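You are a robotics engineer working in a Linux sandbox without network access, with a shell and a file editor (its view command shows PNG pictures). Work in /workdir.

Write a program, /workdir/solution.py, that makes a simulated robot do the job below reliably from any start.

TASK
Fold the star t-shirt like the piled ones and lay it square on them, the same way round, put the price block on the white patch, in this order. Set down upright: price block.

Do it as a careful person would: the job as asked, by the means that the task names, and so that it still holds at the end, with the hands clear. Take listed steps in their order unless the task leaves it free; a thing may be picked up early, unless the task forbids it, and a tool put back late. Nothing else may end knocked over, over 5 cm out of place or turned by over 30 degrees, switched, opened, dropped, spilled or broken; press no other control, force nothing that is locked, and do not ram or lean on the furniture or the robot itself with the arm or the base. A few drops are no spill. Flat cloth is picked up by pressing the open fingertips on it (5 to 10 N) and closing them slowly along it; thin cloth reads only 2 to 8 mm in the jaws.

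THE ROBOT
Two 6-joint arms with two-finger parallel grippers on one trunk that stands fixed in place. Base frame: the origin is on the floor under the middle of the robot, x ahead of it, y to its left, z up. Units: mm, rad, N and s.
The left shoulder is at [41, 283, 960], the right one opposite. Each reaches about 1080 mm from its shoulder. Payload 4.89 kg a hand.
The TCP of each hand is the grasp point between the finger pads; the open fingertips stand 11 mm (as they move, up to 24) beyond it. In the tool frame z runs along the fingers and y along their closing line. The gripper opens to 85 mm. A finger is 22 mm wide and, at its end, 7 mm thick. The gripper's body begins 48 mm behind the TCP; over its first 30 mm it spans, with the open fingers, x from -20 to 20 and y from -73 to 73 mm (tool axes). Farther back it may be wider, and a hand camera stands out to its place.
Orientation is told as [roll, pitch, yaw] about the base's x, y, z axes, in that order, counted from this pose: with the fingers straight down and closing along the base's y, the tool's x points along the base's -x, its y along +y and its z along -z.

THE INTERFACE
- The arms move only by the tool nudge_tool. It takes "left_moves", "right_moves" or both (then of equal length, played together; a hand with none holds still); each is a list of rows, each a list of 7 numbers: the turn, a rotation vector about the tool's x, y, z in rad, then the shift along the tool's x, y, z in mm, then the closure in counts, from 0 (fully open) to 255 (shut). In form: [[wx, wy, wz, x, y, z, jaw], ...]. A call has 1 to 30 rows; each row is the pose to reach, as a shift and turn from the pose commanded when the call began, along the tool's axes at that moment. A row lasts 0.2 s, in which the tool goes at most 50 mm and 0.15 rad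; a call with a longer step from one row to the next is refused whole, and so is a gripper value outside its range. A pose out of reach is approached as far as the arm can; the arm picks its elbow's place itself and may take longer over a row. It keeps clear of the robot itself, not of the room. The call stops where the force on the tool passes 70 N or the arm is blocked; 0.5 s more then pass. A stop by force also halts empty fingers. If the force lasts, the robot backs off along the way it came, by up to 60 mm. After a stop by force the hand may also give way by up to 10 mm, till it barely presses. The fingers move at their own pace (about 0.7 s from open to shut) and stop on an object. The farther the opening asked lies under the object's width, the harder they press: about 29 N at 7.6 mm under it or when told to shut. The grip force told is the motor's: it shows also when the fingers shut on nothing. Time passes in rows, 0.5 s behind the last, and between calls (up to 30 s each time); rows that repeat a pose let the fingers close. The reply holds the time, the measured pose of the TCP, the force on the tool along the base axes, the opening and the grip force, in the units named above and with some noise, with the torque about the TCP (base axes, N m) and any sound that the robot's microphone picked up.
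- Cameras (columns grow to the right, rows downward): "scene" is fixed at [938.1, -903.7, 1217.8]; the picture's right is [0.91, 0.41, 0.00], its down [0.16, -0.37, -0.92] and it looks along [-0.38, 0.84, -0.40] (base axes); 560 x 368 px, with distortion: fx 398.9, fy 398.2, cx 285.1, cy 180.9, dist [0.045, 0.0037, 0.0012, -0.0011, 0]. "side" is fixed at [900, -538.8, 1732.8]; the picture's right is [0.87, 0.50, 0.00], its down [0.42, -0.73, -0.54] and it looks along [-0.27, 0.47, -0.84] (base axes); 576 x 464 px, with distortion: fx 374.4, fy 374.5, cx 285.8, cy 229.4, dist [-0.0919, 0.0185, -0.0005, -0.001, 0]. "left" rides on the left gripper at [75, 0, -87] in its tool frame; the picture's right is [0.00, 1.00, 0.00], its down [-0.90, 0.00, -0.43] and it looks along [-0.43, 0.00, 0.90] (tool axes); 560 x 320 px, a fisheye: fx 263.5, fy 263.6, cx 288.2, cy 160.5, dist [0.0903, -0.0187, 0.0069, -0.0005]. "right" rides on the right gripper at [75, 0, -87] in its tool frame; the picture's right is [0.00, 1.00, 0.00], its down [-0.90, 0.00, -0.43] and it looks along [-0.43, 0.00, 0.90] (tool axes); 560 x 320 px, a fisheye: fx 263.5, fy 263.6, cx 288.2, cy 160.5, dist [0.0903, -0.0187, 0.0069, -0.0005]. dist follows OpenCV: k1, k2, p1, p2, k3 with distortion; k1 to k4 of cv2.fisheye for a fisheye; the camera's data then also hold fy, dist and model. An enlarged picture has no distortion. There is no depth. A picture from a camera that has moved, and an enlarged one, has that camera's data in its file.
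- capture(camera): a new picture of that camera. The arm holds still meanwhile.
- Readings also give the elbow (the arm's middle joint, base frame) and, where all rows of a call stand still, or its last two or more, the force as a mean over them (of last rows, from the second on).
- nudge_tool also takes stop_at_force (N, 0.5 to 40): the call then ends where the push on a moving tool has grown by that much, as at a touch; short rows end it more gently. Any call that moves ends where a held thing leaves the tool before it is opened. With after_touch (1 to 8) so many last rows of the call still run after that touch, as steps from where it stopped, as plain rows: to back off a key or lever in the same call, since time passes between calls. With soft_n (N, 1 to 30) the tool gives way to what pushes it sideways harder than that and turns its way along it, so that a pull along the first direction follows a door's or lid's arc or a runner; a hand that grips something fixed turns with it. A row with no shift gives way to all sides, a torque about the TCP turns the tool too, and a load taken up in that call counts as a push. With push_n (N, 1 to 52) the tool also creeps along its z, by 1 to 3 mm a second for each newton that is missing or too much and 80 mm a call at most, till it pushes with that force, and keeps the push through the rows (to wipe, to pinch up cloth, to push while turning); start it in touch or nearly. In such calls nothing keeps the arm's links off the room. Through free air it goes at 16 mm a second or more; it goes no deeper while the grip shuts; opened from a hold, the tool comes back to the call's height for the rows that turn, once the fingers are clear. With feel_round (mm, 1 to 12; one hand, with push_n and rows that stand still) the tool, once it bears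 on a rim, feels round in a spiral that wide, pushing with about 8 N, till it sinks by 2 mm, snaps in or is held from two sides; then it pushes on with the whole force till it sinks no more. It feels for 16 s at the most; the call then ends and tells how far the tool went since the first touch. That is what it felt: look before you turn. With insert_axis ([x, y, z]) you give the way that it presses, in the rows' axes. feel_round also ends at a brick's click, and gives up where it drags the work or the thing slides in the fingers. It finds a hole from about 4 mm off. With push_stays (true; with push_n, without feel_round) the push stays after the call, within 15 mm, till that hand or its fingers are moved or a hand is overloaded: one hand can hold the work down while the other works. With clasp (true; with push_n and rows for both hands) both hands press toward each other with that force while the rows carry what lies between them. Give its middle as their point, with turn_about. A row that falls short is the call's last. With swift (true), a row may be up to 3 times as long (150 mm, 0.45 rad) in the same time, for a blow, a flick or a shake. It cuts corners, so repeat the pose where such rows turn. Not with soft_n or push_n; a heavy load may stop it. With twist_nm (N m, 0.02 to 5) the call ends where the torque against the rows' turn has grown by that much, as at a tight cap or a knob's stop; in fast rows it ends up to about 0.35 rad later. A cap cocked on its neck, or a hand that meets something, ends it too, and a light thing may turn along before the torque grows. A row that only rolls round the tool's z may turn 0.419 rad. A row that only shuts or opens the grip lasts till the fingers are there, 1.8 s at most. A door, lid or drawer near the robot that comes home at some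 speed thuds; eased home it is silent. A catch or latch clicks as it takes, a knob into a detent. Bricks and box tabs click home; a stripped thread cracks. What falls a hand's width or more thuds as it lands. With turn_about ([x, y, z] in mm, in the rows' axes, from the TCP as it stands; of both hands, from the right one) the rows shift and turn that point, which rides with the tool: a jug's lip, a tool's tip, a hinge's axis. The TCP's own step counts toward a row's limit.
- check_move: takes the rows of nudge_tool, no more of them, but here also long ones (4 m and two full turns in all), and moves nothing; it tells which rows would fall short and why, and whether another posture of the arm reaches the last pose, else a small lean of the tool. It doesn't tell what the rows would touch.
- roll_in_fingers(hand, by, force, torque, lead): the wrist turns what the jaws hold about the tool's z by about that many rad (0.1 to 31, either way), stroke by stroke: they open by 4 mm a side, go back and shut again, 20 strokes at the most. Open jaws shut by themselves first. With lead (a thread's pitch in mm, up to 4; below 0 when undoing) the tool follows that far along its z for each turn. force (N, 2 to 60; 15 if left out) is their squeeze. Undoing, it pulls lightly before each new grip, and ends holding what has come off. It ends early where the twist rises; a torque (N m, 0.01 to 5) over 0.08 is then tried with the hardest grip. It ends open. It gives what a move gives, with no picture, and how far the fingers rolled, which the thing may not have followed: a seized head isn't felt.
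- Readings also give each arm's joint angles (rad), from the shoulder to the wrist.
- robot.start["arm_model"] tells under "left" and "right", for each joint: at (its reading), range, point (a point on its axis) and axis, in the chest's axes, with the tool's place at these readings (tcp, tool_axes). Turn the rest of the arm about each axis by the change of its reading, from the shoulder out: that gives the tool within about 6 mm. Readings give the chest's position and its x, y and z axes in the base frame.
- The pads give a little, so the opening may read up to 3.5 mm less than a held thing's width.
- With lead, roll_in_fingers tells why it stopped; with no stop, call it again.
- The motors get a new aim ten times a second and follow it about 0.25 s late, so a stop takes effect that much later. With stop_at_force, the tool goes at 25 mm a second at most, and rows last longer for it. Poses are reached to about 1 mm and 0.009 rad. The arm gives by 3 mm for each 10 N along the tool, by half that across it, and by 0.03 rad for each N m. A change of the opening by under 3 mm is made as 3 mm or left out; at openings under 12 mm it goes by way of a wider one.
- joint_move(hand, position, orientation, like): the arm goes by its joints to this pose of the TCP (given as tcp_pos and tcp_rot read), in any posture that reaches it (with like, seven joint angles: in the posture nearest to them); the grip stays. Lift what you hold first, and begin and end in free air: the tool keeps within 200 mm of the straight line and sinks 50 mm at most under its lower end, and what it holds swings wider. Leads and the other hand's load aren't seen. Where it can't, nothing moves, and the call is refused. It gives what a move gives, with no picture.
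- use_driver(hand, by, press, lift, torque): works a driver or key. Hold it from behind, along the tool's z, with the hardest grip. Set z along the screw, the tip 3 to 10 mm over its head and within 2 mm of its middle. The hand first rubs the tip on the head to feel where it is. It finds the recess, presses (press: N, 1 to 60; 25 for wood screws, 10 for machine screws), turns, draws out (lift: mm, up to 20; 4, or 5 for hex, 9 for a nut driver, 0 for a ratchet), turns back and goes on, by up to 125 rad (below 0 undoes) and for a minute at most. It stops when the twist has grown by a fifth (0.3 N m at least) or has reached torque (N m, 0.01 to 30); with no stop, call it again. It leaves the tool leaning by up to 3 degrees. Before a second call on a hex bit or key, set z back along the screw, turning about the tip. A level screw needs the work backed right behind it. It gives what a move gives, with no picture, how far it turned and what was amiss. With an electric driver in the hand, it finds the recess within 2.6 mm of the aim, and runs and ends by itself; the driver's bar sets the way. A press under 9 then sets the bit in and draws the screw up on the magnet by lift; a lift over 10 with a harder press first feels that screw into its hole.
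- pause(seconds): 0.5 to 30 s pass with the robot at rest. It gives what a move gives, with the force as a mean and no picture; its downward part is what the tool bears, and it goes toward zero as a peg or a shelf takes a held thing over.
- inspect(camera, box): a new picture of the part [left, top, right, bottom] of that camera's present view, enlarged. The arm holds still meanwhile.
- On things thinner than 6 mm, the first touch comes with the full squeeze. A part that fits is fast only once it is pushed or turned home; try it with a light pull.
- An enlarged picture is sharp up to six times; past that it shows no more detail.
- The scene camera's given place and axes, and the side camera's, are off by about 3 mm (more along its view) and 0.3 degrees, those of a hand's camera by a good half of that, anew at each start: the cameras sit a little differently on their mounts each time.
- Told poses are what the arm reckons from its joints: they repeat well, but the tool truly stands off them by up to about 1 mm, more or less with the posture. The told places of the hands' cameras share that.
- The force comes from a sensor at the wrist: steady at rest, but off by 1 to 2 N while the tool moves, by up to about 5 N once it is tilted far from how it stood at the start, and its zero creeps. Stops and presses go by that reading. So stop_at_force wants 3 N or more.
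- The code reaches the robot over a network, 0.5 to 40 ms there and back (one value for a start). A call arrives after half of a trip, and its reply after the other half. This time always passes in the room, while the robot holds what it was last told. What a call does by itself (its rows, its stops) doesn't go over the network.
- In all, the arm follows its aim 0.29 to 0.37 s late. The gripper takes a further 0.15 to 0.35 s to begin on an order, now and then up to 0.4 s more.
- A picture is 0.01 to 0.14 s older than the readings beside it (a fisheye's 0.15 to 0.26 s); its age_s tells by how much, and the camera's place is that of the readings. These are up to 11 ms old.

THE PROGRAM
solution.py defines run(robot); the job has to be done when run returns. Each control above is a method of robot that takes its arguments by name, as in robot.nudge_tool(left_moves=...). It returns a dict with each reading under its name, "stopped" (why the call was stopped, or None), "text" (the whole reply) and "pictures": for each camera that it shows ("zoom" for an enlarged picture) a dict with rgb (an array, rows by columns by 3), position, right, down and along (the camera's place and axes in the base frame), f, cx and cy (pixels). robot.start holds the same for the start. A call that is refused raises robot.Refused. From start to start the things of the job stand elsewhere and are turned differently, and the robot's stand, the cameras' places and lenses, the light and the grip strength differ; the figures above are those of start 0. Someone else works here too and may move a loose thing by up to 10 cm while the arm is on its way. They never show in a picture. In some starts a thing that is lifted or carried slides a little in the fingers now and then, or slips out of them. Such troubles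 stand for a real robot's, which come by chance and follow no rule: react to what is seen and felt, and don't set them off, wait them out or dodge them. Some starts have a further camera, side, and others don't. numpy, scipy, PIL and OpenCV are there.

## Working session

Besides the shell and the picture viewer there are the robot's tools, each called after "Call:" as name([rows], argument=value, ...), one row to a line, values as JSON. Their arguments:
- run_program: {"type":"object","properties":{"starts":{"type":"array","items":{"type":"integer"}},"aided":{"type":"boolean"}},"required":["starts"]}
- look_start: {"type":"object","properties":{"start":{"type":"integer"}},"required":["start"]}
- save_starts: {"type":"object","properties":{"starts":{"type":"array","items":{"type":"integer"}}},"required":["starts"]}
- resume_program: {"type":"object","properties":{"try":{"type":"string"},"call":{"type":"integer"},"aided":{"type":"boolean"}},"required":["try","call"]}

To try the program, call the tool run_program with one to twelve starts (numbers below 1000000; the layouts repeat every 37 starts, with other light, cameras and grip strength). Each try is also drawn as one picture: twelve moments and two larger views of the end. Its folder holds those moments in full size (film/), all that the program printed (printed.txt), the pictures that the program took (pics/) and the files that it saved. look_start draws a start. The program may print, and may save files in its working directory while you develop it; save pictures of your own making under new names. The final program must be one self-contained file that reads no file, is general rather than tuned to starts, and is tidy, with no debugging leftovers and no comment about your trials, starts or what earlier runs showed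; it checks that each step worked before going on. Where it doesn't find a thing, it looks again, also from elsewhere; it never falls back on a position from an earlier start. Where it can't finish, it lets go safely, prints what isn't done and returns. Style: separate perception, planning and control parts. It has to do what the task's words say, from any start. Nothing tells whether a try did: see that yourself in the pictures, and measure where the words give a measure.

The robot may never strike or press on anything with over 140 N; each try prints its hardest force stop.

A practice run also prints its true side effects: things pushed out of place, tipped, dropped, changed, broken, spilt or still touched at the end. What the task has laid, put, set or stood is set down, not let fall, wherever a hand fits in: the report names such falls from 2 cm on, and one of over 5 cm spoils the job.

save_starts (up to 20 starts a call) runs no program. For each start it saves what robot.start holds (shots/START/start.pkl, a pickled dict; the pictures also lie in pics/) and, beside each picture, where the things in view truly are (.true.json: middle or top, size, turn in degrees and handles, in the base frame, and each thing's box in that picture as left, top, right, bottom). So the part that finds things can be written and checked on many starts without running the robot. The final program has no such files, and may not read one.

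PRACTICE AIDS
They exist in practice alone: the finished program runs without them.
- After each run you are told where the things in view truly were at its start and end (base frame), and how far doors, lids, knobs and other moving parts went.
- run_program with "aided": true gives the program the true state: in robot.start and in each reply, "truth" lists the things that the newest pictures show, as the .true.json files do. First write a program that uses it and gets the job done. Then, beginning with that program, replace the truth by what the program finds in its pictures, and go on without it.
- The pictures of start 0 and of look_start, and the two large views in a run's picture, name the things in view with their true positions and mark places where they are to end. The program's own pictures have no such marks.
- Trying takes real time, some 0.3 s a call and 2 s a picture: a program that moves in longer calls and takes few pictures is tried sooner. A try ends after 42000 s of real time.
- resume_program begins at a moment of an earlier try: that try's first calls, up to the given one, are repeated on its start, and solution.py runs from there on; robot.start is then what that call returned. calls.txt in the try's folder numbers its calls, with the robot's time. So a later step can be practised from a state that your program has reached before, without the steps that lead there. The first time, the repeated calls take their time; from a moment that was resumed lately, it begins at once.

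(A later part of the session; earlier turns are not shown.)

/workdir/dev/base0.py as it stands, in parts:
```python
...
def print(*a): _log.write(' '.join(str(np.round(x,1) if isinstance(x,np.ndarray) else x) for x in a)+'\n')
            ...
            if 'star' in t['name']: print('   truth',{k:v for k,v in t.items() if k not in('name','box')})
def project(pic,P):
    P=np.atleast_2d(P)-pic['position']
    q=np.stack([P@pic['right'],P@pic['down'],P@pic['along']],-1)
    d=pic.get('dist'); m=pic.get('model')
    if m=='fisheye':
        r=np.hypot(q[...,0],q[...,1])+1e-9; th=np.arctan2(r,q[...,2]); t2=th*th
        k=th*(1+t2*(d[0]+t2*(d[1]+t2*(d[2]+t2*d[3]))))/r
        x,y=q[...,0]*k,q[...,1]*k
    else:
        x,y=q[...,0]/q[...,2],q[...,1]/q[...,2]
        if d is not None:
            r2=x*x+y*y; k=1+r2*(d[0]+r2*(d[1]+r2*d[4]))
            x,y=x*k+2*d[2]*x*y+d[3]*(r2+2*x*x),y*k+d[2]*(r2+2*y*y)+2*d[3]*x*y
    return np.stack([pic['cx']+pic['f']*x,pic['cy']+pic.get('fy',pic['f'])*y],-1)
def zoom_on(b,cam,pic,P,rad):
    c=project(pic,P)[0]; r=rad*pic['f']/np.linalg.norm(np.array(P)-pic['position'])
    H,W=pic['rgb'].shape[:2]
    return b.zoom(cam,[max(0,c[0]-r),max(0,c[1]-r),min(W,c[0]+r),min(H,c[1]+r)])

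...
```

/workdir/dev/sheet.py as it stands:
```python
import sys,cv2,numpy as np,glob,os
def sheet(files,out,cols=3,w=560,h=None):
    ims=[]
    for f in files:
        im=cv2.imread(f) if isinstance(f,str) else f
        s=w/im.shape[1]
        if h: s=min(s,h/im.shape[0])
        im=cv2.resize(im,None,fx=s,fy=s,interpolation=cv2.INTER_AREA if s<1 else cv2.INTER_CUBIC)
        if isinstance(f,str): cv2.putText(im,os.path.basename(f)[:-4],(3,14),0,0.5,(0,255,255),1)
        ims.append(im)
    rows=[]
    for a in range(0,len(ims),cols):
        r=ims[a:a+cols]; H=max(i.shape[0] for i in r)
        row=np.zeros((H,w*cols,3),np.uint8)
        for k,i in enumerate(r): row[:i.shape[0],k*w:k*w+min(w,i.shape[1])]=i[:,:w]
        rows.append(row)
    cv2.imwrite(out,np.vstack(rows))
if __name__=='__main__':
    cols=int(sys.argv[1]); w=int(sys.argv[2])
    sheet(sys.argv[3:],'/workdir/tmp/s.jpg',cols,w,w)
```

View /workdir/tmp/s.jpg

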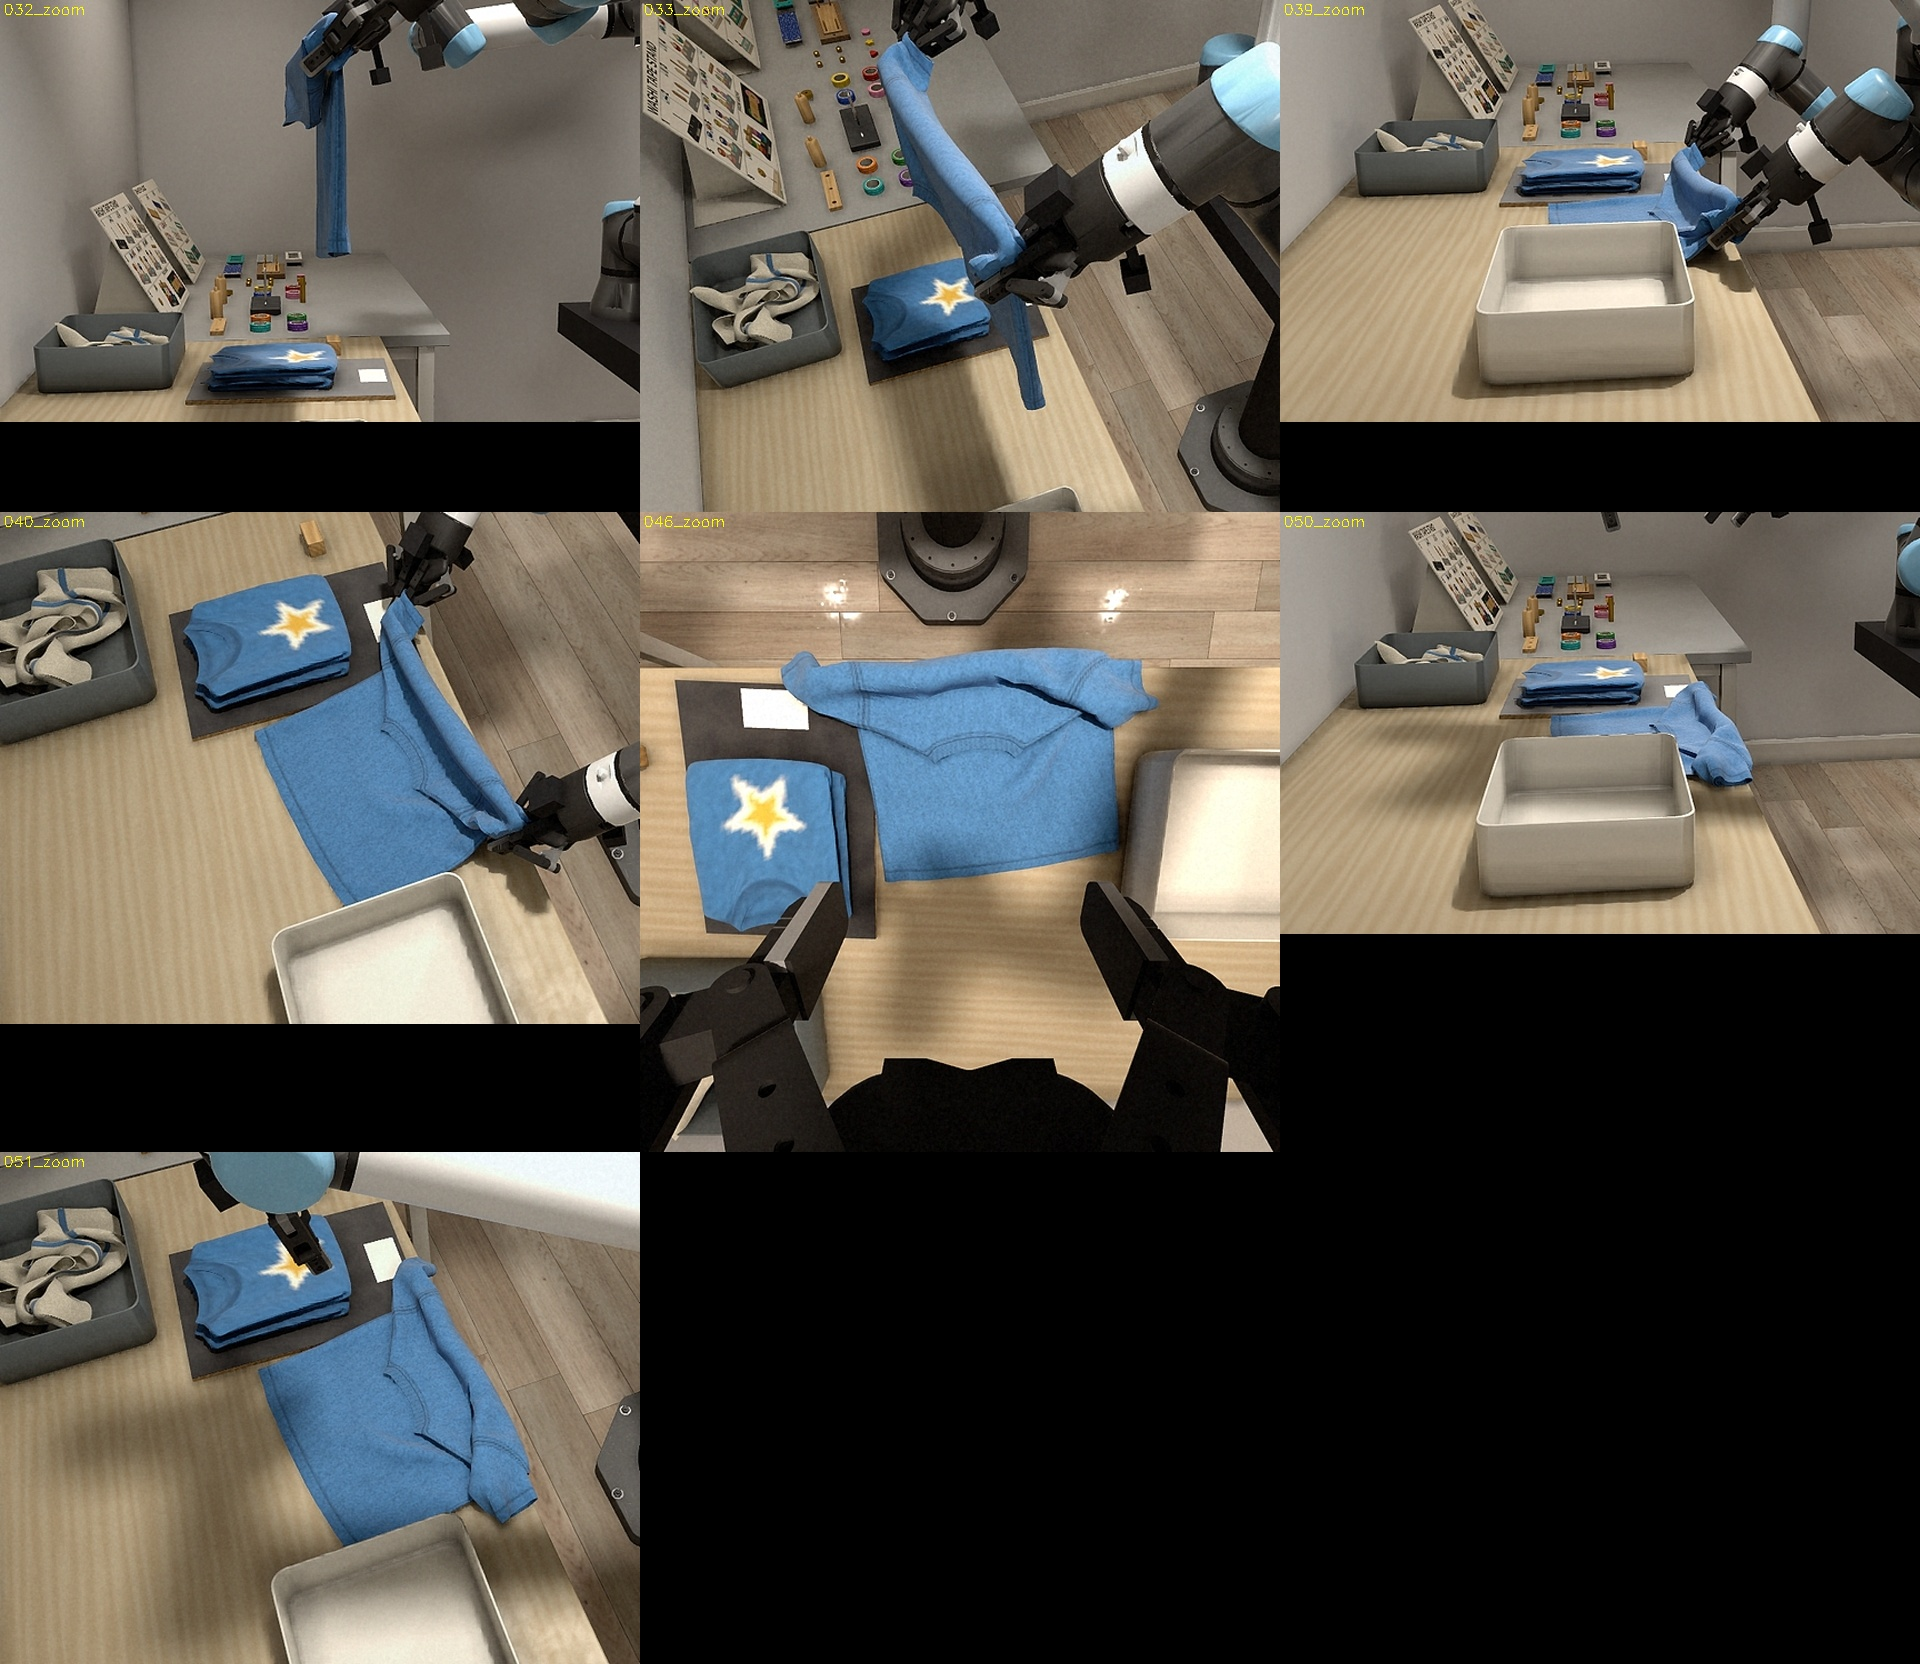

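```bash
cd /workdir/dev; cat > util.py <<'E'
import json,glob,os,pickle,sys
import numpy as np,cv2
src=open('/workdir/dev/base0.py').read()
exec(src[src.index('def project'):src.index('def zoom_on')])
def load(f):
    p=json.load(open(f[:-4]+'.json')); p={k:(np.array(v) if isinstance(v,list) else v) for k,v in p.items()}
    p['rgb']=cv2.imread(f)[:,:,::-1].copy(); return p
def truth(i):
    th={}
    for f in glob.glob(f'/workdir/shots/{i%37}/pics/*.true.json'):
        for t in json.load(open(f))['things']: th[t['name']]=t
    return th
def tframe(i):
    t=truth(i)['white patch']; a=np.radians(t['yaw']+90)
    return np.array(t['top'][:2]),np.array([np.cos(a),np.sin(a)]),np.array([-np.sin(a),np.cos(a)])
def rect(pic,o,u,v,ur,vr,z,res=2,grid=100):
    U,V=np.meshgrid(np.arange(ur[1],ur[0],-res),np.arange(vr[1],vr[0],-res),indexing='ij')
    P=np.concatenate([o+U[...,None]*u+V[...,None]*v,np.full(U.shape+(1,),z)],-1)
    q=project(pic,P).astype(np.float32)
    im=cv2.remap(pic['rgb'][:,:,::-1],q[...,0],q[...,1],cv2.INTER_LINEAR)
    if grid:
        for a in range(int(np.ceil(ur[0]/grid))*grid,ur[1],grid):
            for b in range(int(np.ceil(vr[0]/grid))*grid,vr[1],grid):
                cv2.circle(im,(int((vr[1]-b)/res),int((ur[1]-a)/res)),2,(0,0,255) if a and b else (0,255,0),-1)
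    return im
E
python3 - <<'E'
from util import *
from sheet import sheet
ims=[]
for i in [0,4,12,25,29,8]:
    o,u,v=tframe(i); ims.append(rect(load(f'/workdir/shots/{i}/pics/000_side.png'),o,u,v,(-150,750),(-450,950),740))
o,u,v=tframe(6); a=rect(load('/workdir/runs/007_start6/pics/046_zoom.png'),o,u,v,(-150,300),(-150,550),744,1)
sheet(ims+[a],'/workdir/tmp/s.jpg',3,700)
for i in range(37):
    th=truth(i);o,u,v=tframe(i)
    f=lambda n:(np.round([(np.array(th[n]['centre'][:2])-o)@u,(np.array(th[n]['centre'][:2])-o)@v]).astype(int).tolist(), int(th[n].get('yaw',0)-th['white patch']['yaw'])) if n in th else None
    print(i,o,f('white tub') or f('blue star t-shirt'),f('price block'),end=' | ')
E
```

```text
0 [ 652. -204.] ([183, 662], 90) ([71, -238], 213) | 1 [ 748. -326.] ([164, 696], 89) ([82, -186], 179) | 2 [ 654. -197.] ([175, 617], 22) ([66, -229], 215) | 3 [ 656. -275.] ([252, 653], 88) ([38, -188], 184) | 4 [ 699. -272.] ([157, 578], 27) ([81, -226], 173) | 5 [ 705. -199.] ([91, 571], -12) ([67, -228], 154) | 6 [ 600. -208.] ([147, 595], 92) ([63, -199], 183) | 7 [ 654. -140.] ([93, 553], 1) ([65, -208], 182) | 8 [596. 317.] ([143, 632], -14) ([109, -259], 157) | 9 [ 558. -324.] ([87, 622], -10) ([35, -211], 150) | 10 [ 609. -213.] ([243, 684], 89) ([18, -207], 148) | 11 [ 562. -170.] ([216, 585], -2) ([69, -218], 168) | 12 [660. 117.] ([113, 629], 91) ([98, -216], 162) | 13 [ 712. -170.] ([113, 656], 17) ([60, -190], 189) | 14 [ 760. -289.] ([183, 611], 87) ([73, -190], 201) | 15 [ 699. -240.] ([171, 545], 91) ([32, -255], 205) | 16 [ 606. -222.] ([218, 553], 17) ([72, -199], 182) | 17 [ 605. -115.] ([174, 633], 10) ([97, -178], 210) | 18 [ 761. -102.] ([96, 667], 90) ([48, -220], 186) | 19 [ 709. -140.] ([208, 580], 90) ([73, -223], 192) | 20 [ 706. -277.]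 ([158, 675], 86) ([27, -210], 165) | 21 [ 706. -330.] ([183, 600], 89) ([86, -172], 170) | 22 [ 708. -260.] ([210, 705], 90) ([47, -211], 199) | 23 [ 558. -173.] ([183, 612], 0) ([72, -221], 199) | 24 [ 712. -270.] ([156, 582], 90) ([67, -176], 189) | 25 [ 654. -236.] ([98, 545], -6) ([123, -236], 170) | 26 [ 709. -247.] ([155, 588], 21) ([79, -229], 194) | 27 [ 605. -251.] ([154, 591], 8) ([59, -217], 210) | 28 [507.  36.] ([255, 675], -23) ([75, -216], 197) | 29 [ 753. -237.] ([183, 635], 90) ([53, -213], 213) | 30 [ 612. -320.] ([153, 601], -20) ([51, -186], 172) | 31 [ 607. -273.] ([100, 625], -2) ([84, -186], 166) | 32 [592. 257.] ([147, 646], -25) ([90, -207], 174) | 33 [ 603. -181.] ([192, 632], -9) ([35, -170], 191) | 34 [ 762. -220.] ([170, 645], 90) ([14, -197], 179) | 35 [ 654. -140.] ([200, 666], 91) ([107, -203], 218) | 36 [ 754. -241.] ([104, 697], -10) ([73, -169], 187) | 
```

View /workdir/tmp/s.jpg

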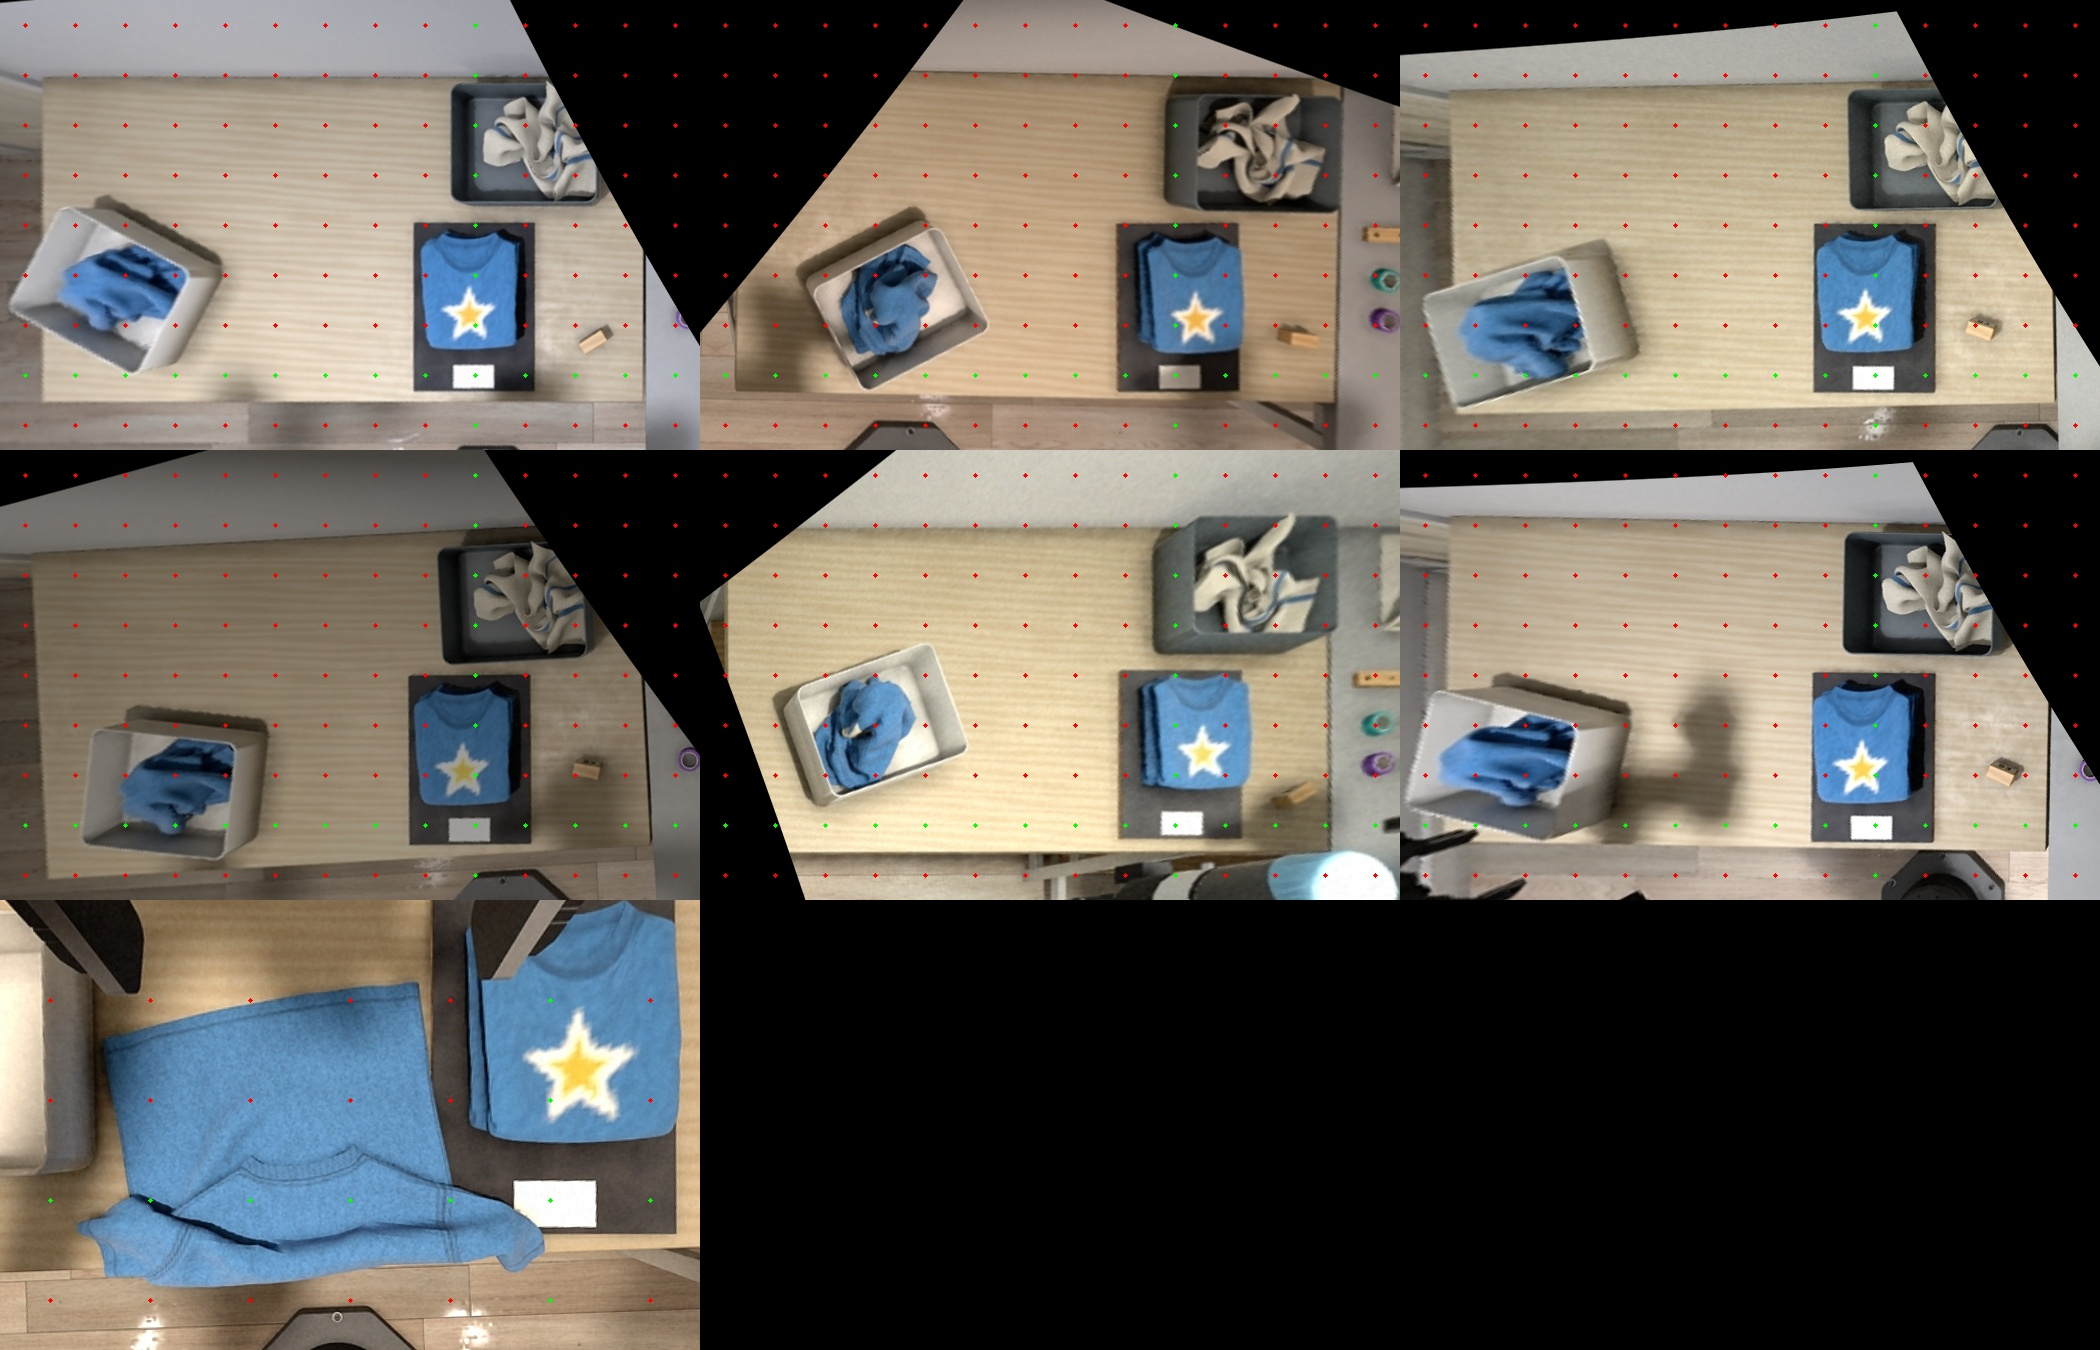

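```bash
cd /workdir; python3 - <<'E'
import sys; sys.path.insert(0,'dev')
from sheet import sheet
import cv2
fs=[]
for i in range(36):
    im=cv2.imread(f'shots/{i}/pics/000_scene.png'); cv2.putText(im,str(i),(5,35),0,1.3,(0,255,255),2); fs.append(im)
for i in [8,32,12,28,1,25]:
    fs.append(cv2.imread(f'shots/{i}/pics/000_left.png'))
sheet(fs,'tmp/s.jpg',6,330)
E
```

```text
(no output)
```

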